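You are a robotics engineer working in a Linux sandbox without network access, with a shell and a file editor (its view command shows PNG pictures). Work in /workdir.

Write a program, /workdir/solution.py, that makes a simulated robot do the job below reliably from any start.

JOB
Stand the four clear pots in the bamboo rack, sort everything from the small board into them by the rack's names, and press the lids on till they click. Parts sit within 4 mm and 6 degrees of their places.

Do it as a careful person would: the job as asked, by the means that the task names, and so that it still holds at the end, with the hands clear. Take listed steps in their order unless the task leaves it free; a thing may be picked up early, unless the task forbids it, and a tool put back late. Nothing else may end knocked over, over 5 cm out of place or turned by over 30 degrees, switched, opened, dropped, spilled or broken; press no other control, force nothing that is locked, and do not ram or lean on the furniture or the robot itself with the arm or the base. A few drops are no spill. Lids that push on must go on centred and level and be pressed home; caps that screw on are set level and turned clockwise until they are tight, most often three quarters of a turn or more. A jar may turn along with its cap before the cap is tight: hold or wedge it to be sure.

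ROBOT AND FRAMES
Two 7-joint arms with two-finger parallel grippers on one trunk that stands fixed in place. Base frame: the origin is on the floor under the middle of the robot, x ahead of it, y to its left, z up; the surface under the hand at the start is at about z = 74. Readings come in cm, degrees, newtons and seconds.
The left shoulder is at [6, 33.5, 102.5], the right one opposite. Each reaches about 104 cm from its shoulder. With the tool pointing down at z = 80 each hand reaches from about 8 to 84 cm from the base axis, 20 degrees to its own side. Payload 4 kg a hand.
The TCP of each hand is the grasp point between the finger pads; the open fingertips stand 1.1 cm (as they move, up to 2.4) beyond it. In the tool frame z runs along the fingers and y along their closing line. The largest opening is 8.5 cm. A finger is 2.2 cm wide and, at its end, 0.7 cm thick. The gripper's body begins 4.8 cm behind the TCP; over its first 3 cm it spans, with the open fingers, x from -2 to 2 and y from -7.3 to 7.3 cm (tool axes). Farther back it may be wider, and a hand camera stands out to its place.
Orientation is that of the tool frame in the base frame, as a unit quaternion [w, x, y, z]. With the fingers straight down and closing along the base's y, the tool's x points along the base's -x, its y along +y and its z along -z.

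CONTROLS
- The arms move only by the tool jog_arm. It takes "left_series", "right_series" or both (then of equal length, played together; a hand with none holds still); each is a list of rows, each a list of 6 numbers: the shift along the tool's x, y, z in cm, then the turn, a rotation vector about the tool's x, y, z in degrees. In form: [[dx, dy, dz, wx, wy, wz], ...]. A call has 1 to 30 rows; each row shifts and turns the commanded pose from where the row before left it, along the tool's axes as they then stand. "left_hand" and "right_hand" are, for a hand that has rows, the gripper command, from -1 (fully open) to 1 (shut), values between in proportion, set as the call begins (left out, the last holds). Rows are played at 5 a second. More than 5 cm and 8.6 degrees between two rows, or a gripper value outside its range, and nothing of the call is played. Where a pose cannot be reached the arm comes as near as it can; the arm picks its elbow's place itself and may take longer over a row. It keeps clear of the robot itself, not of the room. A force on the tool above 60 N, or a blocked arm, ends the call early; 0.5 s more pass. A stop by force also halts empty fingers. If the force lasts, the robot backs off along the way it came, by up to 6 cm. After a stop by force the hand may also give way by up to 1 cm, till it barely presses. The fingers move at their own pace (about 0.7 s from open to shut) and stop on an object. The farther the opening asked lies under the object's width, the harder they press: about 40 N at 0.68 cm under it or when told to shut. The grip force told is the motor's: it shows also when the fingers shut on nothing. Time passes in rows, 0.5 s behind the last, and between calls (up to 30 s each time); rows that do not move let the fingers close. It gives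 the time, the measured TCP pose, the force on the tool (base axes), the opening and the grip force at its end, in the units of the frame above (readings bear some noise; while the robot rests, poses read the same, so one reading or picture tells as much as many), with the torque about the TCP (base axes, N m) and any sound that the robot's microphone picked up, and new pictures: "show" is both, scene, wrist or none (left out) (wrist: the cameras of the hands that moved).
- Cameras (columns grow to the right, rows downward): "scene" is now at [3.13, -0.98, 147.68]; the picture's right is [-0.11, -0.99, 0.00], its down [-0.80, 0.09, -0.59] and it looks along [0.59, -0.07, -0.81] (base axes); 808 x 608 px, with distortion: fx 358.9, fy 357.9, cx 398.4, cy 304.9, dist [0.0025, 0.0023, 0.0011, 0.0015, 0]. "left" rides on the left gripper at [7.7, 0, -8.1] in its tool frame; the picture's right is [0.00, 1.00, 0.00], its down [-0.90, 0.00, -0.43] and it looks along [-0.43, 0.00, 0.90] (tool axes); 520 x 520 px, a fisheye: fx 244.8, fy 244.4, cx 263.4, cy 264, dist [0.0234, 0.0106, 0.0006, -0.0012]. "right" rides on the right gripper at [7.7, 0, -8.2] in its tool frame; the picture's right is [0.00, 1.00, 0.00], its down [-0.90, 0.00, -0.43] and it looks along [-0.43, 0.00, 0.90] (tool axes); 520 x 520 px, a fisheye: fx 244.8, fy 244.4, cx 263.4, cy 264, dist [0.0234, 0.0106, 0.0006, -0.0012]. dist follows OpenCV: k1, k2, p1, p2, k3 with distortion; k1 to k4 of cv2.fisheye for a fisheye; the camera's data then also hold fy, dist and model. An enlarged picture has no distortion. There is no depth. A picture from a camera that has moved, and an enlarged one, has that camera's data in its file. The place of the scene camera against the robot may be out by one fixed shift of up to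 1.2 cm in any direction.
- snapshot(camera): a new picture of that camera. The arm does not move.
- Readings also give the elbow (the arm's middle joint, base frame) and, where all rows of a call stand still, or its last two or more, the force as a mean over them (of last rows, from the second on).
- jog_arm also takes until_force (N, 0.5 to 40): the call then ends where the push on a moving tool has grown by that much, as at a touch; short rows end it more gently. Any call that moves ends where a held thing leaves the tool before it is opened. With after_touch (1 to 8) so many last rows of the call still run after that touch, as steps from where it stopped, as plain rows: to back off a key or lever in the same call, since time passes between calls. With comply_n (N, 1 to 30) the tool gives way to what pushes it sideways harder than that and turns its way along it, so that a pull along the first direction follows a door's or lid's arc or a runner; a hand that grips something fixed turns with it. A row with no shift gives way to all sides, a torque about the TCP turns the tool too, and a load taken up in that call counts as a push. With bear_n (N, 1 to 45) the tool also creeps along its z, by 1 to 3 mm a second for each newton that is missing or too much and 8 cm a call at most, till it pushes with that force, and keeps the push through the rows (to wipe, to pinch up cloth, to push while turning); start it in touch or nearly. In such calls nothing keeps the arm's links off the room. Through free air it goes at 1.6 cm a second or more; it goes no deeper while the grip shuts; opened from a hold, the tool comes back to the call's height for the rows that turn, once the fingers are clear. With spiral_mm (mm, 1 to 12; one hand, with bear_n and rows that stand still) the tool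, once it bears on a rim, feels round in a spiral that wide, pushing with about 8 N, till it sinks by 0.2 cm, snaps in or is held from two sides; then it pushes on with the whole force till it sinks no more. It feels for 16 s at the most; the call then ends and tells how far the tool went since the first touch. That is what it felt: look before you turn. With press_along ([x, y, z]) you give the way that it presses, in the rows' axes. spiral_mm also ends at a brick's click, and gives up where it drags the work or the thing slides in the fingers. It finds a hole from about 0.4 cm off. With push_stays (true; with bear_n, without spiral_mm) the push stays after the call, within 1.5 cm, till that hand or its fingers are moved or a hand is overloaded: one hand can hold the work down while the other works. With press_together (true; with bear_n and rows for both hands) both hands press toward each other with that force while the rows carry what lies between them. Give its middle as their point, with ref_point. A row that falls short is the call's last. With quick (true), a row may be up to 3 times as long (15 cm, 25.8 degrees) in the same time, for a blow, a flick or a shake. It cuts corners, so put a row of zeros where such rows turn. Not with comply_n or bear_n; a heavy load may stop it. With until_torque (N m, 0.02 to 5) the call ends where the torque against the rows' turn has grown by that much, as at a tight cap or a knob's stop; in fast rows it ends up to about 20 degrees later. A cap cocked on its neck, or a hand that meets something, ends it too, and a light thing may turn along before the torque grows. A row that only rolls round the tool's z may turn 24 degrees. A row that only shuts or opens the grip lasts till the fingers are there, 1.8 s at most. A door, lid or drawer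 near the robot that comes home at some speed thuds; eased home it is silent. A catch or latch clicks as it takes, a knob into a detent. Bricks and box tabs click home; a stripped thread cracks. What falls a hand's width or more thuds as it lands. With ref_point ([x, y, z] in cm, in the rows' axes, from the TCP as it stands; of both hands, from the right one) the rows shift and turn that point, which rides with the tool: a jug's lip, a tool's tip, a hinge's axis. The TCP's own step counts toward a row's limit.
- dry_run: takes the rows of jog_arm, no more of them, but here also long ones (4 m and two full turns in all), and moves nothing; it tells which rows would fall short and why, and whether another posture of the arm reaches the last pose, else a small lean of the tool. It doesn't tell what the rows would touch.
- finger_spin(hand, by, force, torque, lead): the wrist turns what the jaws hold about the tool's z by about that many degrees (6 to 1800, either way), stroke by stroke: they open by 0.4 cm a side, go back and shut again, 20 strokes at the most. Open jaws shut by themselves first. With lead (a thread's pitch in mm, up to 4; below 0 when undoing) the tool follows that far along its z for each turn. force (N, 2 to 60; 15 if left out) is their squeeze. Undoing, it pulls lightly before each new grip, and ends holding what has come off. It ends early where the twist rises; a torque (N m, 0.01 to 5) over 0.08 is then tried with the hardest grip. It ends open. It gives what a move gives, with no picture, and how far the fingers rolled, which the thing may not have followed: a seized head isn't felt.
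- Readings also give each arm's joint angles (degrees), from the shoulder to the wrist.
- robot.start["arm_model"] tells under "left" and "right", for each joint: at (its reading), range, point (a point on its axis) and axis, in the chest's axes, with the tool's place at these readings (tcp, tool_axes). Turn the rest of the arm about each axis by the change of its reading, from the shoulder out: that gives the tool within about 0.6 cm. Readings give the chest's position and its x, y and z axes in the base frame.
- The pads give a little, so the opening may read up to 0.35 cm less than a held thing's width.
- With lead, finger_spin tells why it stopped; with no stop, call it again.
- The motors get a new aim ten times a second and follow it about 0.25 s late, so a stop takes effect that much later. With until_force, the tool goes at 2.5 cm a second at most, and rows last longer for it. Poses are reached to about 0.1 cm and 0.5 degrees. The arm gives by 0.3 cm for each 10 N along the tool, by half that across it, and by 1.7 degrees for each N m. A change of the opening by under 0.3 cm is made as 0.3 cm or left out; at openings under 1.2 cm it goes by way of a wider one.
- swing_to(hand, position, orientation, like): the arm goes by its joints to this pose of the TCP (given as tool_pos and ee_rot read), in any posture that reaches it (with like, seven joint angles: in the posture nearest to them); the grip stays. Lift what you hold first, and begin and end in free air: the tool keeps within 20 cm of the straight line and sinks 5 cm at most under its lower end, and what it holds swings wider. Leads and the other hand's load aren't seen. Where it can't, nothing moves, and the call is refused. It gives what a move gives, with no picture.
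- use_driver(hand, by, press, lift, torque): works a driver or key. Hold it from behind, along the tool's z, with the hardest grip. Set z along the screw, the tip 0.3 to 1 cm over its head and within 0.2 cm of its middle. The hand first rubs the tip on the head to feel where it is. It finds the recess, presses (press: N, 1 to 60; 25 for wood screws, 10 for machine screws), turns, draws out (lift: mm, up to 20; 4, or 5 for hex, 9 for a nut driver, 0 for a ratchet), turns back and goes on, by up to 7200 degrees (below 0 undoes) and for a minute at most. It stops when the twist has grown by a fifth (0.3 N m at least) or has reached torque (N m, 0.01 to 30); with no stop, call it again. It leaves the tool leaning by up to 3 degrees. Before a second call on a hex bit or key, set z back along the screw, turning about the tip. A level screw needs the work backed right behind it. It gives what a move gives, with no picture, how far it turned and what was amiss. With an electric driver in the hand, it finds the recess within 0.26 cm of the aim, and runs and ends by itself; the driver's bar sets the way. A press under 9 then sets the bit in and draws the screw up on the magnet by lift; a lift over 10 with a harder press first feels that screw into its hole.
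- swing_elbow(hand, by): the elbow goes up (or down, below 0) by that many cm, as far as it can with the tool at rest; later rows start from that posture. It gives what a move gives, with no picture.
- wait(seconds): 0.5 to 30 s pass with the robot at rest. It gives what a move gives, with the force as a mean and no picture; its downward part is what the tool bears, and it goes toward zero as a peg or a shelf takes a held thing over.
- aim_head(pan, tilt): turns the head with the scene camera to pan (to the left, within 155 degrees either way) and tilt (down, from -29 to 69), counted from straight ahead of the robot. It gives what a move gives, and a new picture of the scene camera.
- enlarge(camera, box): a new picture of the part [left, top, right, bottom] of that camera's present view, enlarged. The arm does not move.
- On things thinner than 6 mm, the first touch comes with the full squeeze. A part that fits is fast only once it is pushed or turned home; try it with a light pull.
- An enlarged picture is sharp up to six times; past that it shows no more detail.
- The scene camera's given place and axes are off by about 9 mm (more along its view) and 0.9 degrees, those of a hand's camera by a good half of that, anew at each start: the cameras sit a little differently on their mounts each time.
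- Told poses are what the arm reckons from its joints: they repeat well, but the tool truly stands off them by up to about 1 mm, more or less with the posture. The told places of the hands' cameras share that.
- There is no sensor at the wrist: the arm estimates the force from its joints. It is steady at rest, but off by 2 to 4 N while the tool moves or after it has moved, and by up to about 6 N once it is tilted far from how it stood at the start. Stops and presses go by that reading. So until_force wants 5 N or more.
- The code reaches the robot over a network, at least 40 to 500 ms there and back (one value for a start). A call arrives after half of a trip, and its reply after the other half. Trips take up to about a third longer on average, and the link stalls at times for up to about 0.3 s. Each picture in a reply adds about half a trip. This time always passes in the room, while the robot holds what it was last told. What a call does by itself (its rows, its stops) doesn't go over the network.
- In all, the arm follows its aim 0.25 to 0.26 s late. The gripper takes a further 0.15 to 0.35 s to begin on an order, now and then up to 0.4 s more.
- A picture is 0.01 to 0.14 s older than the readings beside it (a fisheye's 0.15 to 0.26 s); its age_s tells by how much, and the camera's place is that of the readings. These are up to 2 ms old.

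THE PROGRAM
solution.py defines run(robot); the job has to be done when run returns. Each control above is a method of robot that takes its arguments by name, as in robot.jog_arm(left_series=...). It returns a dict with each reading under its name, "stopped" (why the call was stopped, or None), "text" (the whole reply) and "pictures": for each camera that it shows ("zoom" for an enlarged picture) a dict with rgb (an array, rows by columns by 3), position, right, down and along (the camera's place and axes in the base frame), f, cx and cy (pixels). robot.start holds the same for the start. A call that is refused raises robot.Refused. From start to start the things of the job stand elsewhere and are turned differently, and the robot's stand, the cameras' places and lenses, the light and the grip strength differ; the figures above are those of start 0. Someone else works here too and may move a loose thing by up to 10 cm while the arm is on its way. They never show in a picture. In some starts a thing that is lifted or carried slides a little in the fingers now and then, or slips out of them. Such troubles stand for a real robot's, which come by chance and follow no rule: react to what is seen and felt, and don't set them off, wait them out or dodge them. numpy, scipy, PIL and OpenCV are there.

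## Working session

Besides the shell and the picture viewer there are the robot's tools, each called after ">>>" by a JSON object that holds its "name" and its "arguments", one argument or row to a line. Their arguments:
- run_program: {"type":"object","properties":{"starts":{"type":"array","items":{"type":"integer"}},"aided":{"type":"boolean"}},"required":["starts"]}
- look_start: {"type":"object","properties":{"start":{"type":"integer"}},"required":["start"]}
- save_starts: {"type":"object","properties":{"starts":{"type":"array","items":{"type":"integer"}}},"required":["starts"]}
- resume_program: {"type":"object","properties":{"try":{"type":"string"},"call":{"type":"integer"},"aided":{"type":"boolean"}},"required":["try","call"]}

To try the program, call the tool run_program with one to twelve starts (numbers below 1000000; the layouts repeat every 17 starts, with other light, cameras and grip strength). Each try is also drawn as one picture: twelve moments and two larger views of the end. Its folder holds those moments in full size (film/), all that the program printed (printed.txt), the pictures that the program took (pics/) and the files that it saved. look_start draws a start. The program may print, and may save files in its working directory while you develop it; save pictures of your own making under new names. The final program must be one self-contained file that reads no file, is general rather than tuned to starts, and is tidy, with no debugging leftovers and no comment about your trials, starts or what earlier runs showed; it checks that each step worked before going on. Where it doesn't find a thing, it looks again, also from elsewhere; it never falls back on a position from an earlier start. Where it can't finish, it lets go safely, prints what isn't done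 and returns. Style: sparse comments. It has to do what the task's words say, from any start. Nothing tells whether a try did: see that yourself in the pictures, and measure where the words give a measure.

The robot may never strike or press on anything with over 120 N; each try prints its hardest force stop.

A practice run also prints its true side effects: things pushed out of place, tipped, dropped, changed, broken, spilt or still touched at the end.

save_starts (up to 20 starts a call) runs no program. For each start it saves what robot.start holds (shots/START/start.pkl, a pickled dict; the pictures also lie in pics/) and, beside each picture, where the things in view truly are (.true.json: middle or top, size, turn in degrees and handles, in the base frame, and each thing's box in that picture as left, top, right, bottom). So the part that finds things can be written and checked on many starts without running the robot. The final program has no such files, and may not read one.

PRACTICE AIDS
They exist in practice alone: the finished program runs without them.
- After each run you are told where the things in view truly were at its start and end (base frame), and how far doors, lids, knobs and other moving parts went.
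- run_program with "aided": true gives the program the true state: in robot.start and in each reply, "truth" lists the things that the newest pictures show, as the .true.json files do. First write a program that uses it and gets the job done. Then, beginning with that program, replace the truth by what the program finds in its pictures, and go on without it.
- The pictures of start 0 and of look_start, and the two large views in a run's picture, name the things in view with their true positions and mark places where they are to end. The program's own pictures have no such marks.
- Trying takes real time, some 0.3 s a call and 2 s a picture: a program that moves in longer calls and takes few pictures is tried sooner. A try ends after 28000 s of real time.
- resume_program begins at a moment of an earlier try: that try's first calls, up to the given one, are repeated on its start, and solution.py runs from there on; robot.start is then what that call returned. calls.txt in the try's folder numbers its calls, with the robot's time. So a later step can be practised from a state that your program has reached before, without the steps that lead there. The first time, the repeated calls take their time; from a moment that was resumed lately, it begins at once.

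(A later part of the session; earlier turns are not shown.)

```bash
cd /workdir; ls; ls dev dev/parts; cat dev/build.sh; wc -l dev/parts/*.py; ls runs 2>/dev/null | tail -30
```

```text
__pycache__
dev
pics
runs
shots
solution.py
start0
dev:
base.py
build.sh
cal.pkl
cam.py
devwrap.py
e1.py
e2.py
e3.py
e4.py
edit.py
greens.pkl
kin_test.py
lab.py
m0.png
m1.png
mont.py
o1.txt
o2.txt
oracle.py
parts
parts_028
sumr.py
t1.py
t10.py
t11.py
t12.py
t13.py
t14.py
t15.py
t16.py
t16b.py
t17.py
t18.py
t19.py
t2.py
t20.py
t21.py
t22.py
t23.py
t24.py
t25.py
t26.py
t27.py
t28.py
t29.py
t3.py
t30.py
t31.py
t32.py
t33.py
t34.py
t35.py
t36.py
t37.py
t4.py
t5.py
t6.py
t7.py
t8.py
t9.py
t9a.txt
t9b.txt
tr.pkl
x0.py
x1.py

dev/parts:
10_head.py
20_camera.py
30_fit.py
40_find.py
50_world.py
60_arm.py
70_plan.py
75_eyes.py
80_job.py
#!/bin/bash
cd /workdir/dev
if [ "$1" = final ]; then cat parts/*.py > ../solution.py; else cat parts/*.py devwrap.py > ../solution.py; fi
python -m py_compile ../solution.py && wc -l ../solution.py
  188 dev/parts/10_head.py
  137 dev/parts/20_camera.py
  177 dev/parts/30_fit.py
  233 dev/parts/40_find.py
  166 dev/parts/50_world.py
  212 dev/parts/60_arm.py
  220 dev/parts/70_plan.py
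  144 dev/parts/75_eyes.py
  285 dev/parts/80_job.py
 1762 total
019_start30
019_start31
019_start32
019_start33
020_start27
021_start27
022_start27
023_start27
024_start27
025_start27
026_start27
027_start27
028_start34
028_start35
028_start37
028_start38
028_start40
028_start44
029_start51
029_start52
029_start53
029_start54
029_start55
029_start56
029_start57
029_start58
029_start59
029_start60
029_start61
029_start62
```

```bash
cd /workdir/dev/parts; cat 10_head.py 70_plan.py
```

```text
"""Stand four pots in the rack, sort the vegetables into them by name, and press the lids on.

Lengths are in cm and angles in degrees, in the robot's base frame unless said otherwise.
"""
from collections import Counter
from contextlib import suppress
from dataclasses import dataclass, field, replace
from itertools import product

import cv2
import numpy as np
from numpy.linalg import norm
from scipy import ndimage, optimize

HANDS = ("left", "right")
SIDE = {"left": 1, "right": -1}
UP = np.array([0.0, 0.0, 1.0])
FINGERS_DOWN = np.diag([-1.0, 1.0, -1.0])
FULL_OPENING, GENTLE_GRIP = 8.5, 0.55
STILL = [0.0] * 6
WRIST, LINK_RADIUS, JOINT_MARGIN = 31.0, 6.8, 15.0
HOME = {"left": ((50, 46, 112), 50, [-25, 21, -12, 68, 4, 92, 143]),
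        "right": ((54, -34, 113), -45, [12, 24, 23, 62, -9, 96, 143])}
WAY_HOME = {"left": (50, 44, 112), "right": (50, -22, 110)}
WIDE_BERTH = 0.8
TRIES, MOST_STEPS = 6, 80
HOVER = 7.0
FISHEYE_EDGE = 1.15
TABLE_GUESS = 74.0
WORK_AREA = (26.0, 98.0), (-62.0, 54.0)

RACK_HALF, RACK_HEIGHT = (21.0, 6.6), 2.0
WELL_ALONG, WELL_BACK = (-15.3, -5.1, 5.1, 15.3), 1.1
WELLS = range(len(WELL_ALONG))
WELL_RADIUS, WELL_BEVEL, WELL_FLOOR = 4.42, 0.2, 0.6
STRIP_HALF, STRIP_MIDDLE = (20.45, 1.03), -5.07
BOARD_HALF, BOARD_HEIGHT = (10.7, 9.7), 1.4
RIM_RADIUS, RIM_HEIGHT, RIM_THICKNESS = 4.37, 5.3, 0.3
FOOT_RADIUS, POT_FLOOR = 4.2, 0.4
RIMS = WELL_FLOOR + RIM_HEIGHT
LID_RADIUS, LID_THICKNESS, PLUG_DEPTH = 4.7, 0.35, 0.6
KNOB_RADIUS, KNOB_TOP = 1.2, 2.7
SHEET_HALF, SHEET_HEIGHT, SHEET_LEAN, SHEET_DEPTH = 21.0, 30.0, 15.0, 22.0

WANTED = {"onion": 3, "jalapeno": 2, "thyme": 1, "scallion": 1}
EXPECTED = {"pot": len(WELLS), "lid": len(WELLS), **WANTED}
HALF_SIZE = {"onion": (1.65, 1.65, 1.6), "jalapeno": (3.1, 1.05, 1.0),
             "thyme": (3.0, 1.2, 0.9), "scallion": (3.0, 1.5, 1.05)}


class Setback(Exception):
    """A step did not work out; look again and choose anew."""


def attempt(step, *arguments):
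    """Tells whether the step worked."""
    try:
        step(*arguments)
    except Setback as setback:
        print(f"Setback: {setback}.")
        return False
    return True


# ---------------------------------------------------------------- geometry

def unit(v):
    return v / np.maximum(norm(v, axis=-1, keepdims=True), 1e-9)


def turn(rotation_vector):
    return cv2.Rodrigues(np.radians(np.asarray(rotation_vector, float)))[0]


def turn_vector(rotation):
    return np.degrees(cv2.Rodrigues(np.ascontiguousarray(rotation))[0].ravel())


def about_z(angle):
    return turn([0, 0, angle])


def heading(angle):
    return np.array([np.cos(np.radians(angle)), np.sin(np.radians(angle)), 0.0])


def bearing(v):
    return np.degrees(np.arctan2(v[1], v[0]))


def wrap(angle, span=360):
    return (angle + span / 2) % span - span / 2


def angle_between(a, b):
    return np.degrees(np.arccos(np.clip(unit(a) @ unit(b), -1, 1)))


def align(a, b):
    """The smallest rotation that takes direction a to direction b."""
    return turn(unit(np.cross(a, b)) * angle_between(a, b))


def at_height(p, z):
    return np.array([p[0], p[1], z])


def flat_distance(a, b):
    return float(norm(np.asarray(a)[:2] - np.asarray(b)[:2]))


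def ring(count):
    a = np.linspace(0, 2 * np.pi, count, endpoint=False)
    return np.c_[np.cos(a), np.sin(a), np.zeros(count)]


@dataclass
class Pose:
    p: np.ndarray
    R: np.ndarray = field(default_factory=lambda: np.eye(3))

    def __matmul__(self, other):
        if isinstance(other, Pose):
            return Pose(self.p + self.R @ other.p, self.R @ other.R)
        return self.p + np.asarray(other, float) @ self.R.T

    def inverse(self):
        return Pose(-self.R.T @ self.p, self.R.T)

    def shifted(self, by):
        return Pose(self.p + by, self.R)

    def raised_to(self, z):
        return Pose(at_height(self.p, max(z, self.p[2])), self.R)

    def nudged(self, x):
        """Shifted by x[:3] and turned by x[3:], both in the outer frame."""
        return Pose(self.p + x[:3], turn(x[3:6]) @ self.R)

    @property
    def axis(self):
        return self.R[:, 2]

    @property
    def tilt(self):
        return angle_between(self.axis, UP)


def hand_turn(yaw, roll=0, pitch=0):
    """Fingers down, then leant: pitch is about the closing line, roll tilts that line."""
    return about_z(yaw) @ turn([roll, pitch, 0]) @ FINGERS_DOWN


def yaw_and_lean(R):
    upright = align(R[:, 2], -UP) @ R
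    yaw = bearing(-upright[:, 0])
    return yaw, turn_vector(about_z(-yaw) @ R @ FINGERS_DOWN)[:2]


def to_quaternion(R):
    v = np.radians(turn_vector(R))
    return [float(np.cos(norm(v) / 2))] + (unit(v) * np.sin(norm(v) / 2)).tolist()


def from_quaternion(q):
    v = np.array(q[1:], float)
    return turn(unit(v) * np.degrees(2 * np.arctan2(norm(v), q[0])))


@dataclass(eq=False)
class Thing:
    """Origins: a pot's rim, a lid's seating face, the top of the rack or board, a piece's middle."""
    kind: str
    pose: Pose
    parts: tuple = ()

    @property
    def p(self):
        return self.pose.p


def near(thing, other):
    return thing.kind == other.kind and flat_distance(thing.p, other.p) < (1.8 if thing.kind in WANTED else 4.0)


def fingertip(width):
    """How far the fingertips stand beyond the TCP at this opening."""
    return np.sqrt(5.75 ** 2 - (3.7 - (FULL_OPENING - width) / 2) ** 2) - 3.3


# ---------------------------------------------------------------- planning

@dataclass
class Option:
    """A pose of the tool to take or leave a thing. Grasps of one style allow the same placings."""
    cost: float
    pose: Pose
    opening: float
    width: float
    style: tuple = ()

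    @property
    def hover(self):
        return self.pose.shifted(-HOVER * self.pose.axis)


def grips_on_pot(pot):
    for yaw, side, pitch in product(range(0, 360, 15), (1, -1), (0, 12, -12, 24, -24)):
        pose = pot.pose @ Pose(side * (RIM_RADIUS - 0.07) * heading(yaw + 90) - 0.3 * UP, hand_turn(yaw, 0, pitch))
        yield Option((pitch / 15) ** 2, pose, 2.3, 0.5, (side, pitch)), np.zeros((1, 4))


def grips_on_lid(lid):
    for yaw, pitch in product(np.arange(0, 360, 7.5), (0, 10, -10, *range(18, 37, 6), *range(-36, -17, 6))):
        c, s, _ = heading(abs(pitch))
        pad = lid.pose @ Pose((LID_THICKNESS + 0.2 + c + 1.1 * s) * UP, hand_turn(yaw, 0, pitch))
        pose = pad.shifted((1 - fingertip(2 * KNOB_RADIUS)) * pad.axis)
        yield Option((pitch / 20) ** 2, pose, 4.5, 2 * KNOB_RADIUS, (pitch,)), np.zeros((1, 4))


def closing_lines(kind):
    """Rows of yaw against the piece's length, cost, width, best place along the fingers' edge, and leeway there."""
    length, breadth, _ = HALF_SIZE[kind]
    if kind == "onion":
        # Held off centre, an onion can be set against the pot's wall, which leaves room for the others.
        return [(yaw, 0, 2 * breadth, place, 0.3) for yaw in range(0, 360, 15) for place in (0.55, -0.55)]
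    across = [(yaw + skew, (skew / 12) ** 2, 2 * breadth, 0, 0.7) for yaw in (0, 180) for skew in (0, 12, -12, 24, -24)]
    along = [(yaw + skew, 5 + (skew / 10) ** 2, 2 * length, 0, 0.25) for yaw in (90, 270) for skew in (0, 10, -10)]
    return across + along


def grips_on_piece(piece):
    leans = (0, 0), (0, 15), (0, -15), (0, 30), (0, -30), (15, 0), (-15, 0), (30, 0), (-30, 0)
    lines = closing_lines(piece.kind)
    for (yaw, cost, width, place, leeway), (roll, pitch), spare in product(lines, leans, (1.1, 1.9)):
        R = hand_turn(bearing(piece.pose.R[:, 0]) + yaw, roll, pitch)
        slides = place * np.array([1, 0.5, 0]) if place else (0, 0.3, -0.3, 0.6, -0.6, 1.2, -1.2, 1.8, -1.8)
        x, y, depth = np.array(list(product(slides, (0, 0.3, -0.3), (0.85, 0.7, 0.5, 0.3)))).T
        costs = ((x - place) / leeway) ** 2 + (y / 0.6) ** 2 + ((0.85 - depth) / 0.3) ** 2
        cost += (pitch / 22) ** 2 + (roll / 18) ** 2
        pose = Pose(piece.p - fingertip(width) * R[:, 2], R)
        option = Option(cost, pose, min(width + spare, FULL_OPENING), width, (width, place))
        yield option, np.c_[np.c_[x, y, depth] @ R.T, costs]


def lowest(pose, spheres):
    return (carried([pose], spheres)[0] @ (0, 0, 1, -1)).min()


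def clearance(load):
    """Room to leave under the hand; a pot or lid may slide a long way down in the fingers."""
    return {"pot": 2.7, "lid": 2.4}.get(load and load.thing.kind, 1.6)


class Planner:
    def __init__(self, world, arms):
        self.world, self.arms, self.tried = world, arms, []

    def times_tried(self, pose):
        return sum(norm(other.p - pose.p) < 2.5 and norm(turn_vector(other.R @ pose.R.T)) < 20 for other in self.tried)

    def ranked(self, arm, trials, without, load=None, closing_on=None):
        """Options that are within reach and clear, best first. Each trial comes with rows of shift and cost."""
        options = []
        for option, shifts in trials:
            effort = arm.effort(option.pose.shifted(shifts[0, :3]))
            if effort < np.inf:
                effort += 3 * self.times_tried(option.pose)
                stages = [(hand_spheres(option.opening, option.width, load), without)]
                stages += [(finger_spheres(option.width, option.width), [closing_on])] if closing_on else []
                offsets = shifts[:, None] * (1, 1, 1, 0)
                crowding = [self.world.crowding(carried([option.pose], spheres) + offsets, ignored)
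                            for spheres, ignored in stages]
                costs = option.cost + effort + shifts[:, 3] + np.max(crowding, axis=0)
                options.append(replace(option, cost=costs.min(), pose=option.pose.shifted(shifts[costs.argmin(), :3])))
        return sorted((option for option in options if option.cost < np.inf), key=lambda option: option.cost)

    def grasps(self, arm, thing):
        if thing.kind in WANTED:
            return self.ranked(arm, grips_on_piece(thing), (), closing_on=thing)
        return self.ranked(arm, (grips_on_pot if thing.kind == "pot" else grips_on_lid)(thing), [thing])

    def placings(self, arm, load, spots):
        """Ways to leave a load at one of the spots, which are rows of position and cost."""
        kind, trials, without = load.thing.kind, [], [load.thing]
        if kind in WANTED:
            turns = [(hand_turn(yaw, roll, pitch), (roll / 20) ** 2 + (pitch / 20) ** 2) for yaw in range(0, 360, 15)
                     for roll, pitch in ((0, 0), (0, 15), (0, -15), (15, 0), (-15, 0))]
        else:
            turns = [(about_z(yaw) @ load.grip.R.T, 0) for yaw in range(0, 360, 10)]
            well = self.world.well_at(spots[0], 1)
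            without += [] if well is None else [self.world.rack, *self.world.at(well, "pot", *WANTED)]
        for R, cost in turns:
            slope = 0 if kind == "onion" else (R @ load.grip.R)[2, 0]
            trials.append((Option(cost + 8 * slope ** 2, Pose(-R @ load.grip.p, R), load.release, load.width), spots))
        return self.ranked(arm, trials, without, load)

    def above(self, load, pose):
        """The pose before a placing: just over the rack for a pot, else over the rims."""
        height = {"pot": RACK_HEIGHT + clearance(load), "lid": RIMS + 3.2}.get(load.thing.kind, RIMS + clearance(load))
        return pose.shifted(max(self.world.table + height - lowest(pose, load.spheres), 1.5) * UP)

    def route(self, arm, state, goal, opening, load=None, then=()):
        """Stops on a clear, low way to the goal that lets the arm go on to the poses `then`, and its state there."""
        (start, angles), world = state, self.world
        spheres = hand_spheres(opening, opening, load)
        hang = max(pose.p[2] - lowest(pose, spheres) for pose in (start, goal))
        *front, middle = [world.rack.pose @ [(world.rack.pose.inverse() @ p)[0], -RACK_HALF[1] - 3, 0]
                          for p in (start.p, goal.p, world.rack.p)]
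        corners = [[], [(goal.p[0], start.p[1])], [(start.p[0], goal.p[1])], front[1:], front, [middle]]
        others = [world.seat(well) for well in WELLS
                  if min(flat_distance(world.seat(well), pose.p) for pose in (start, goal)) > 2 * RIM_RADIUS - 2]
        heights, ways = [RACK_HEIGHT] * bool(load) + [RIMS, RIMS + KNOB_TOP, 13, 20], []
        for height, corner, R in product(heights, corners, (goal.R, start.R)):
            level = world.table + height + clearance(load) + hang
            first, last = start.raised_to(level), goal.raised_to(level)
            stops = [first, *(Pose(at_height(p, min(first.p[2], last.p[2])), R) for p in corner), last]
            length = norm(np.diff([stop.p for stop in stops], axis=0), axis=1).sum()
            if corner or R is goal.R:
                ways.append((0.02 * length + 0.3 * len(corner) + 0.3 * height, stops))
        best = np.inf, None, None
        for cost, stops in sorted(ways, key=lambda way: way[0]):
            if cost >= best[0]:
                break
            poses = arm.between(stops[0], stops[1:], 1.5)
            hand = carried(poses, spheres)
            gap = world.gaps(hand, [load.thing] if load else []).min()
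            cost += 3 * max(2 - gap, 0) ** 2
            if load and load.thing.kind in WANTED:
                cost += 0.3 * sum(flat_distance(pose.p, seat) < RIM_RADIUS + 1.5 for pose in poses for seat in others)
            if gap > 0.5 and cost < best[0]:
                poses = arm.between(start, [*stops, goal, *then], 5, 12)
                end = arm.chain.follow(angles, poses)
                if end and self.clear_of_robot(arm, np.hstack([carried(poses, spheres), end[1]])):
                    best = cost, [*stops, goal], (poses[-1], end[0])
        return best[1:]

    def clear_of_robot(self, arm, spheres):
        other = next(other for other in self.arms if other is not arm).parked
        gaps = norm(spheres[..., None, :3] - other[:, :3], axis=-1) - spheres[..., None, 3] - other[:, 3]
        links = spheres[:, -9:]
        return gaps.min() > 1.5 and self.world.gaps(links).min() > 0

    def choose(self, thing, spots, arms=None):
        """The arm and grasp that best take a thing to one of the spots."""
        plans = []
        for arm in arms or self.arms:
            styles = {}
            for grasp in self.grasps(arm, thing):
                if grasp.style not in styles:
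                    styles[grasp.style] = self.placings(arm, Load.of(thing, grasp), spots)[:1]
                travel = 0.004 * norm(turn_vector(grasp.pose.R @ arm.pose.R.T)) + 0.6 * (arm.miss(grasp.hover) > 3.5)
                plans += [(grasp.cost + placing.cost + travel, arm, grasp) for placing in styles[grasp.style]]
        for _, arm, grasp in sorted(plans, key=lambda plan: plan[0])[:20]:
            _, state = self.route(arm, arm.state, grasp.hover, grasp.opening, then=[grasp.pose])
            if state and self.delivery(arm, state, Load.of(thing, grasp), spots):
                return arm, grasp
        return None

    def delivery(self, arm, state, load, spots):
        for placing in self.placings(arm, load, spots)[:6]:
            stops, _ = self.route(arm, state, self.above(load, placing.pose), load.width, load, [placing.pose])
            if stops:
                return placing, stops
        return None

    def lookout(self, spot):
        """An arm, and a pose that it can get to, from which its camera looks down on a spot."""
        poses = [Pose(at_height(spot, self.world.table + 16) + 4 * heading(yaw), hand_turn(yaw, 0, pitch))
                 for yaw in range(0, 360, 30) for pitch in (0, 25)]
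        options = [(arm.effort(pose) + 0.03 * arm.miss(pose) + (180 - pose.tilt) / 20, arm, pose)
                   for arm, pose in product(self.arms, poses)]
        for cost, arm, pose in sorted(options, key=lambda option: option[0])[:8]:
            if cost < np.inf and self.route(arm, arm.state, pose, arm.width)[0]:
                return arm, pose
        raise Setback("there is no way to look there")

    def spots_in(self, well, kind):
        seat = self.world.seat(well, kind)
        if kind not in WANTED:
            return np.r_[seat, 0][None]
        floor = at_height(seat, self.world.levels()[0] + height_of(kind))
        inside = self.world.at(well, *WANTED)
        more = len(inside) + 1 < WANTED[kind]
        radii, spots = (0.8, 1.4, 1.7, 2.0, 2.2) if kind == "onion" else (0.3, 0.8, 1.3), []
        for radius, way, drop in product(radii, ring(16), (0.15, 0.7, 1.3, 2, 2.8)):
            p = floor + radius * way
            apart = np.array([flat_distance(p, other.p) - 2 * HALF_SIZE[kind][1] for other in inside])
            packing = 4 * (radii[-1] - radius) + np.maximum(apart, 0).sum() if more else 0.3 * radius
            spots.append([*(p + drop * UP), packing + 6 * np.maximum(-apart, 0).sum() + 1.5 * drop])
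        return np.array(spots)

    def resting_spots(self, thing):
        """Roomy places that both arms reach, on the board if it can be."""
        world, spots = self.world, []
        (near, _), _ = world.area
        reach = max(spheres_of(thing.kind) @ (1, 0, 0, 1)) + 0.8
        for p in Chart(((near + reach + 3, 64), (-22, 24)), 0, 2.0).points.reshape(-1, 3):
            grounds = {world.ground(p + reach * way) for way in ring(8)}
            ground = grounds.pop()
            if grounds or ground not in world.levels()[2:]:
                continue
            p = at_height(p, ground + height_of(thing.kind) + 0.15)
            room = world.gaps(np.r_[at_height(p, ground + 1), reach][None], [thing, world.board]).min()
            stretch = max(flat_distance(p, arm.shoulder) for arm in self.arms)
            cost = max(4 - room, 0) ** 2 / 3 + (max(stretch - 60, 0) / 5) ** 2 + (ground == world.table)
            spots.append([*p, cost + 0.02 * flat_distance(p, thing.p)])
        return np.array(sorted(spots, key=lambda spot: spot[3])[:12]).reshape(-1, 4)
```

```bash
cd /workdir/dev/parts; cat 80_job.py
```

```text
# ---------------------------------------------------------------- the job

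class Job:
    def __init__(self, robot):
        self.link, self.world = Link(robot), World()
        self.arms = [Arm(self.link, hand) for hand in HANDS]
        self.eyes, self.planner = Eyes(self.link, self.world), Planner(self.world, self.arms)
        self.wells, self.closed, self.failures = {}, set(), Counter()

    def run(self):
        if not any(attempt(self.prepare) for _ in range(TRIES)):
            return
        stage = "pot"
        for _ in range(MOST_STEPS):
            task = next((task for task in self.undone() if self.ready(*task) and self.failures[task] < TRIES), None)
            if stage != stage_of(task):
                stage = stage_of(task)
                attempt(self.survey)
            elif not task:
                return
            elif not attempt(self.do, *task):
                self.failures[task] += 1
                self.recover()
        attempt(self.park)

    def undone(self):
        """What is left, in order, as pairs of kind and well."""
        world = self.world
        return ([("pot", well) for well in WELLS if not world.at(well, "pot")]
                + [(kind, self.wells[kind]) for kind, count in WANTED.items() if self.wells[kind] not in self.closed
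                   and len(world.at(self.wells[kind], kind)) < max(count, len(world.all(kind)))]
                + [("lid", well) for well in WELLS if well not in self.closed])

    def ready(self, kind, well):
        strays = [piece for piece in self.world.at(well, *WANTED) if self.wells[piece.kind] != well]
        first = next(task for task in self.undone() if task[1] == well)
        return first == (kind, well) and not (kind == "lid" and strays)

    def report(self):
        if not self.wells:
            return ["everything"]
        names = {well: name for name, well in self.wells.items()}
        return [f"sorting the {kind}" if kind in WANTED else f"the {kind} for {names[well]}"
                for kind, well in self.undone()]

    # ------------------------------------------------------------ getting about

    def prepare(self):
        for arm in self.arms:
            arm.swing(Pose(np.array(WAY_HOME[arm.hand], float), arm.home.R))
            arm.go([arm.home])
        self.learn_cameras(self.eyes.survey())
        self.world.things, self.world.sheets = [], []
        self.wells = read_labels(self.eyes.survey(), self.world.rack)

    def learn_cameras(self, overview):
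        """Look at the pots and the rack from several sides, to find how each camera sits on its mount."""
        world, views = self.world, [overview]
        stances = (22, 19, 40, 0, 0), (11, 16, 95, 15, 0), (2, 19, 185, 0, 0), (-4, 18, 120, 0, 20)
        for arm, (across, height, yaw, roll, pitch) in product(self.arms, stances):
            p = [world.rack.p[0] - 14, world.rack.p[1] / 2 + arm.side * across, world.table + height]
            with suppress(Setback):
                self.travel(arm, Pose(np.array(p), hand_turn(arm.side * yaw, arm.side * roll, pitch)))
                views.append(self.eyes.look(arm))
        self.park()
        world.table += calibrate(views, [world.filled_rack(), *world.all("pot")], self.eyes.mounts)

    def travel(self, arm, goal, opening=None, then=()):
        self.park(but=arm)
        stops, _ = self.planner.route(arm, arm.state, goal, max(opening or 0, arm.width), then=then)
        if not stops:
            raise Setback(f"there is no clear way for the {arm.hand} hand")
        arm.go(stops, opening)

    def park(self, but=None):
        for arm in self.arms:
            if arm is not but and arm.miss(arm.home) > 2:
                stops, _ = self.planner.route(arm, arm.state, arm.home, arm.width)
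                arm.go(stops or [arm.pose.shifted(-HOVER * arm.pose.axis), arm.home])
                if np.abs(arm.state[1] - HOME[arm.hand][2]).max() > 12:
                    arm.swing(arm.home)

    def survey(self):
        self.park()
        self.eyes.survey()

    def peer(self, spot):
        arm, pose = self.planner.lookout(spot)
        self.travel(arm, pose)
        return self.eyes.look(arm)

    def search(self, kind):
        """Look for a missing thing with the hand cameras: in the open pots, then all over the table."""
        world = self.world
        pots = [well for well in WELLS if kind in WANTED and world.at(well, "pot") and not world.at(well, "lid")]
        elsewhere = [(None, spot) for spot in product((44, 70), (36, 12, -12, -36))]
        for well, spot in [(well, world.seat(well)) for well in pots] + elsewhere:
            with suppress(Setback):
                view = self.peer(spot)
                if well is None:
                    found = self.eyes.sight(view, around(spot, 18), [kind])
                    world.things += [thing for thing in found if world.is_new(thing)][:1]
                else:
                    self.eyes.inspect(view, well)
            if not world.lacks(kind):
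                return
        raise Setback(f"no further {kind} is in sight")

    def recover(self):
        for arm in self.arms:
            for step in self.put_aside, self.put_down:
                if arm.load:
                    attempt(step, arm)
            if arm.miss(arm.home) > 2:
                attempt(self.withdraw, arm, max(arm.width, arm.asked))
        attempt(self.survey)

    # ------------------------------------------------------------ steps

    def do(self, kind, well):
        thing = self.thing_for(kind, well)
        if not thing:
            return self.search(kind)
        spots = self.planner.spots_in(well, kind)
        plan = self.planner.choose(thing, spots)
        if not plan or plan[1].cost > 4:
            halfway = self.planner.resting_spots(thing)
            relay = self.planner.choose(thing, halfway)
            if not plan or relay and relay[1].cost < plan[1].cost - 3:
                self.failures[kind, well] += 0.5
                return self.put_aside(self.take(thing, halfway, relay))
        arm = self.take(thing, spots, plan)
        place = {"pot": self.stand_pot, "lid": self.press_lid}.get(kind, self.sort_piece)
        if not any(arm.load and attempt(place, arm, well) for _ in range(3)):
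            raise Setback(f"the {kind} has to be tried afresh")
        self.failures[kind, well] /= 2

    def thing_for(self, kind, well):
        world = self.world
        wells = [task[1] for task in self.undone() if task[0] == kind]
        loose = [thing for thing in world.all(kind) if world.well_of(thing) != well] if kind in WANTED else \
                [thing for thing in world.all(kind) if world.well_of(thing) in (None, *wells)]
        nearest = min(loose, key=lambda thing: flat_distance(thing.p, world.seat(well)), default=None)
        if kind in WANTED or not nearest or flat_distance(nearest.p, world.seat(well)) < 2 * LID_RADIUS:
            return nearest
        costs = [[flat_distance(thing.p, world.seat(other)) ** 2 - 1e5 * (other == well) for thing in loose]
                 for other in wells]
        return loose[dict(zip(*optimize.linear_sum_assignment(costs)))[wells.index(well)]]

    def take(self, thing, spots, plan):
        for looks in range(4):
            if not plan:
                self.eyes.dismiss(thing)
                raise Setback(f"there is no way to take the {thing.kind}")
            arm, grasp = plan
            if looks and arm.miss(grasp.hover) < 3.5:
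                arm.go([grasp.hover], grasp.opening)
                break
            self.travel(arm, grasp.hover, grasp.opening, [grasp.pose])
            if looks < 3:
                self.eyes.locate(self.eyes.look(arm), thing)
                plan = self.planner.choose(thing, spots, [arm])
        self.planner.tried.append(grasp.pose)
        if arm.feel(grasp.pose) > 0.8:
            raise Setback(f"the fingers met something on their way to the {thing.kind}")
        if thing.kind in WANTED:
            arm.squeeze(grasp.width)
        else:
            arm.jog([STILL] * 6, 0)
        if not arm.holds() or not -0.9 < arm.width - grasp.width < 0.6:
            arm.let_go(grasp.opening)
            raise Setback(f"the fingers did not get hold of the {thing.kind}")
        arm.load = Load.of(thing, replace(grasp, pose=arm.pose, width=arm.width))
        self.world.things.remove(thing)
        return arm

    def carry(self, arm, spots):
        """Bring the load over one of the spots; returns the pose that leaves it there."""
        delivery = self.planner.delivery(arm, arm.state, arm.load, spots)
        if not delivery:
            raise Setback(f"there is no way to carry the {arm.load.thing.kind}")
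        placing, stops = delivery
        arm.go(stops[:1])
        arm.go(stops[1:])
        return placing.pose

    def line_up(self, arm, well):
        """Hold a pot or lid level right over its seat; returns the pose that seats it."""
        load, kind = arm.load, arm.load.thing.kind
        bottom = Pose(-height_of(kind) * UP)
        self.carry(arm, self.planner.spots_in(well, kind))
        for _ in range(4):
            view = self.eyes.look(arm)
            self.eyes.check_grip(view, load)
            seat, held = self.eyes.find_seat(view, well, load) + bottom.p, arm.pose @ load.grip @ bottom
            level = held.tilt < (4 if kind == "pot" else 2)
            R = held.R if level and kind == "pot" else align(held.axis, UP) @ held.R
            goal = Pose(seat, R) @ (load.grip @ bottom).inverse()
            arm.go([self.planner.above(load, goal)])
            if level and flat_distance(held.p, seat) < 0.3:
                return goal
        raise Setback(f"the {kind} does not line up")

    def lower(self, arm, goal, allowed):
        """Go down to the goal; a touch more than `allowed` above it is a setback."""
        if arm.feel(goal.shifted(-0.4 * UP)) > allowed + 0.4:
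            arm.go([self.planner.above(arm.load, goal)])
            raise Setback(f"the {arm.load.thing.kind} meets something above its place")

    def release(self, arm):
        """Let go and back off; returns the thing where it was left."""
        thing, opening = arm.load.thing, arm.load.release
        thing.pose = arm.pose @ arm.load.grip
        if thing.kind in WANTED:
            z = self.world.ground(thing.p) + height_of(thing.kind)
            thing.pose = Pose(at_height(thing.p, z), about_z(bearing(thing.pose.R[:, 0])))
        self.world.things.append(thing)
        self.withdraw(arm, opening)
        return thing

    def withdraw(self, arm, opening):
        arm.let_go(opening)
        arm.go([arm.pose.raised_to(min(arm.pose.p[2] + HOVER, self.world.table + 15))])

    def put_aside(self, arm):
        goal = self.carry(arm, self.planner.resting_spots(arm.load.thing))
        arm.feel(goal.shifted(-0.3 * UP))
        self.release(arm)

    def put_down(self, arm):
        p = (arm.pose @ arm.load.grip).p
        arm.feel(arm.pose.shifted((self.world.ground(p) + height_of(arm.load.thing.kind) - p[2]) * UP))
        self.release(arm)

    def confirm(self, arm, thing, well):
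        view = self.eyes.look(arm)
        self.eyes.check_rack(view)
        self.eyes.locate(view, thing)
        if self.world.well_of(thing) != well:
            raise Setback(f"the {thing.kind} does not sit in its place")

    def stand_pot(self, arm, well):
        self.lower(arm, self.line_up(arm, well), 0.7)
        self.confirm(arm, self.release(arm), well)

    def sort_piece(self, arm, well):
        kind = arm.load.thing.kind
        goal, before = self.carry(arm, self.planner.spots_in(well, kind)), self.world.seat(well)
        goal = goal.shifted(self.eyes.find_seat(self.eyes.look(arm), well, arm.load) - before)
        arm.go([self.planner.above(arm.load, goal)])
        self.lower(arm, goal.shifted(0.4 * UP), 2.0)
        self.release(arm)
        if kind not in self.eyes.inspect(self.eyes.look(arm), well):
            if kind not in self.eyes.inspect(self.peer(self.world.seat(well)), well):
                raise Setback(f"the {kind} does not show in its pot")
        if any(self.world.piled(piece) for piece in self.world.all(kind)):
            raise Setback(f"the {kind} lies too high for the lid")

    def press_lid(self, arm, well):
        held = arm.pose @ arm.load.grip
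        self.link.snapped = False
        if norm(held.p - self.world.seat(well, "lid")) > 0.3 or held.tilt > 2:
            self.lower(arm, self.line_up(arm, well), 0.7)
        down = (-UP @ arm.pose.R).tolist()
        for press in {"bear_n": 20}, {"bear_n": 32}, {"bear_n": 45}, {"bear_n": 45, "spiral_mm": 4}:
            if not self.link.snapped:
                arm.jog([STILL] * 10, press_along=down, **press)
        if self.link.snapped:
            self.closed.add(well)
        self.confirm(arm, self.release(arm), well)
        if well not in self.closed:
            raise Setback("the lid did not click")


def stage_of(task):
    return task and ("piece" if task[0] in WANTED else task[0])


def run(robot):
    job = Job(robot)
    job.run()
    left = job.report()
    print(f"Not done: {', '.join(left)}." if left else "The pots stand in the rack, filled and closed.")
```

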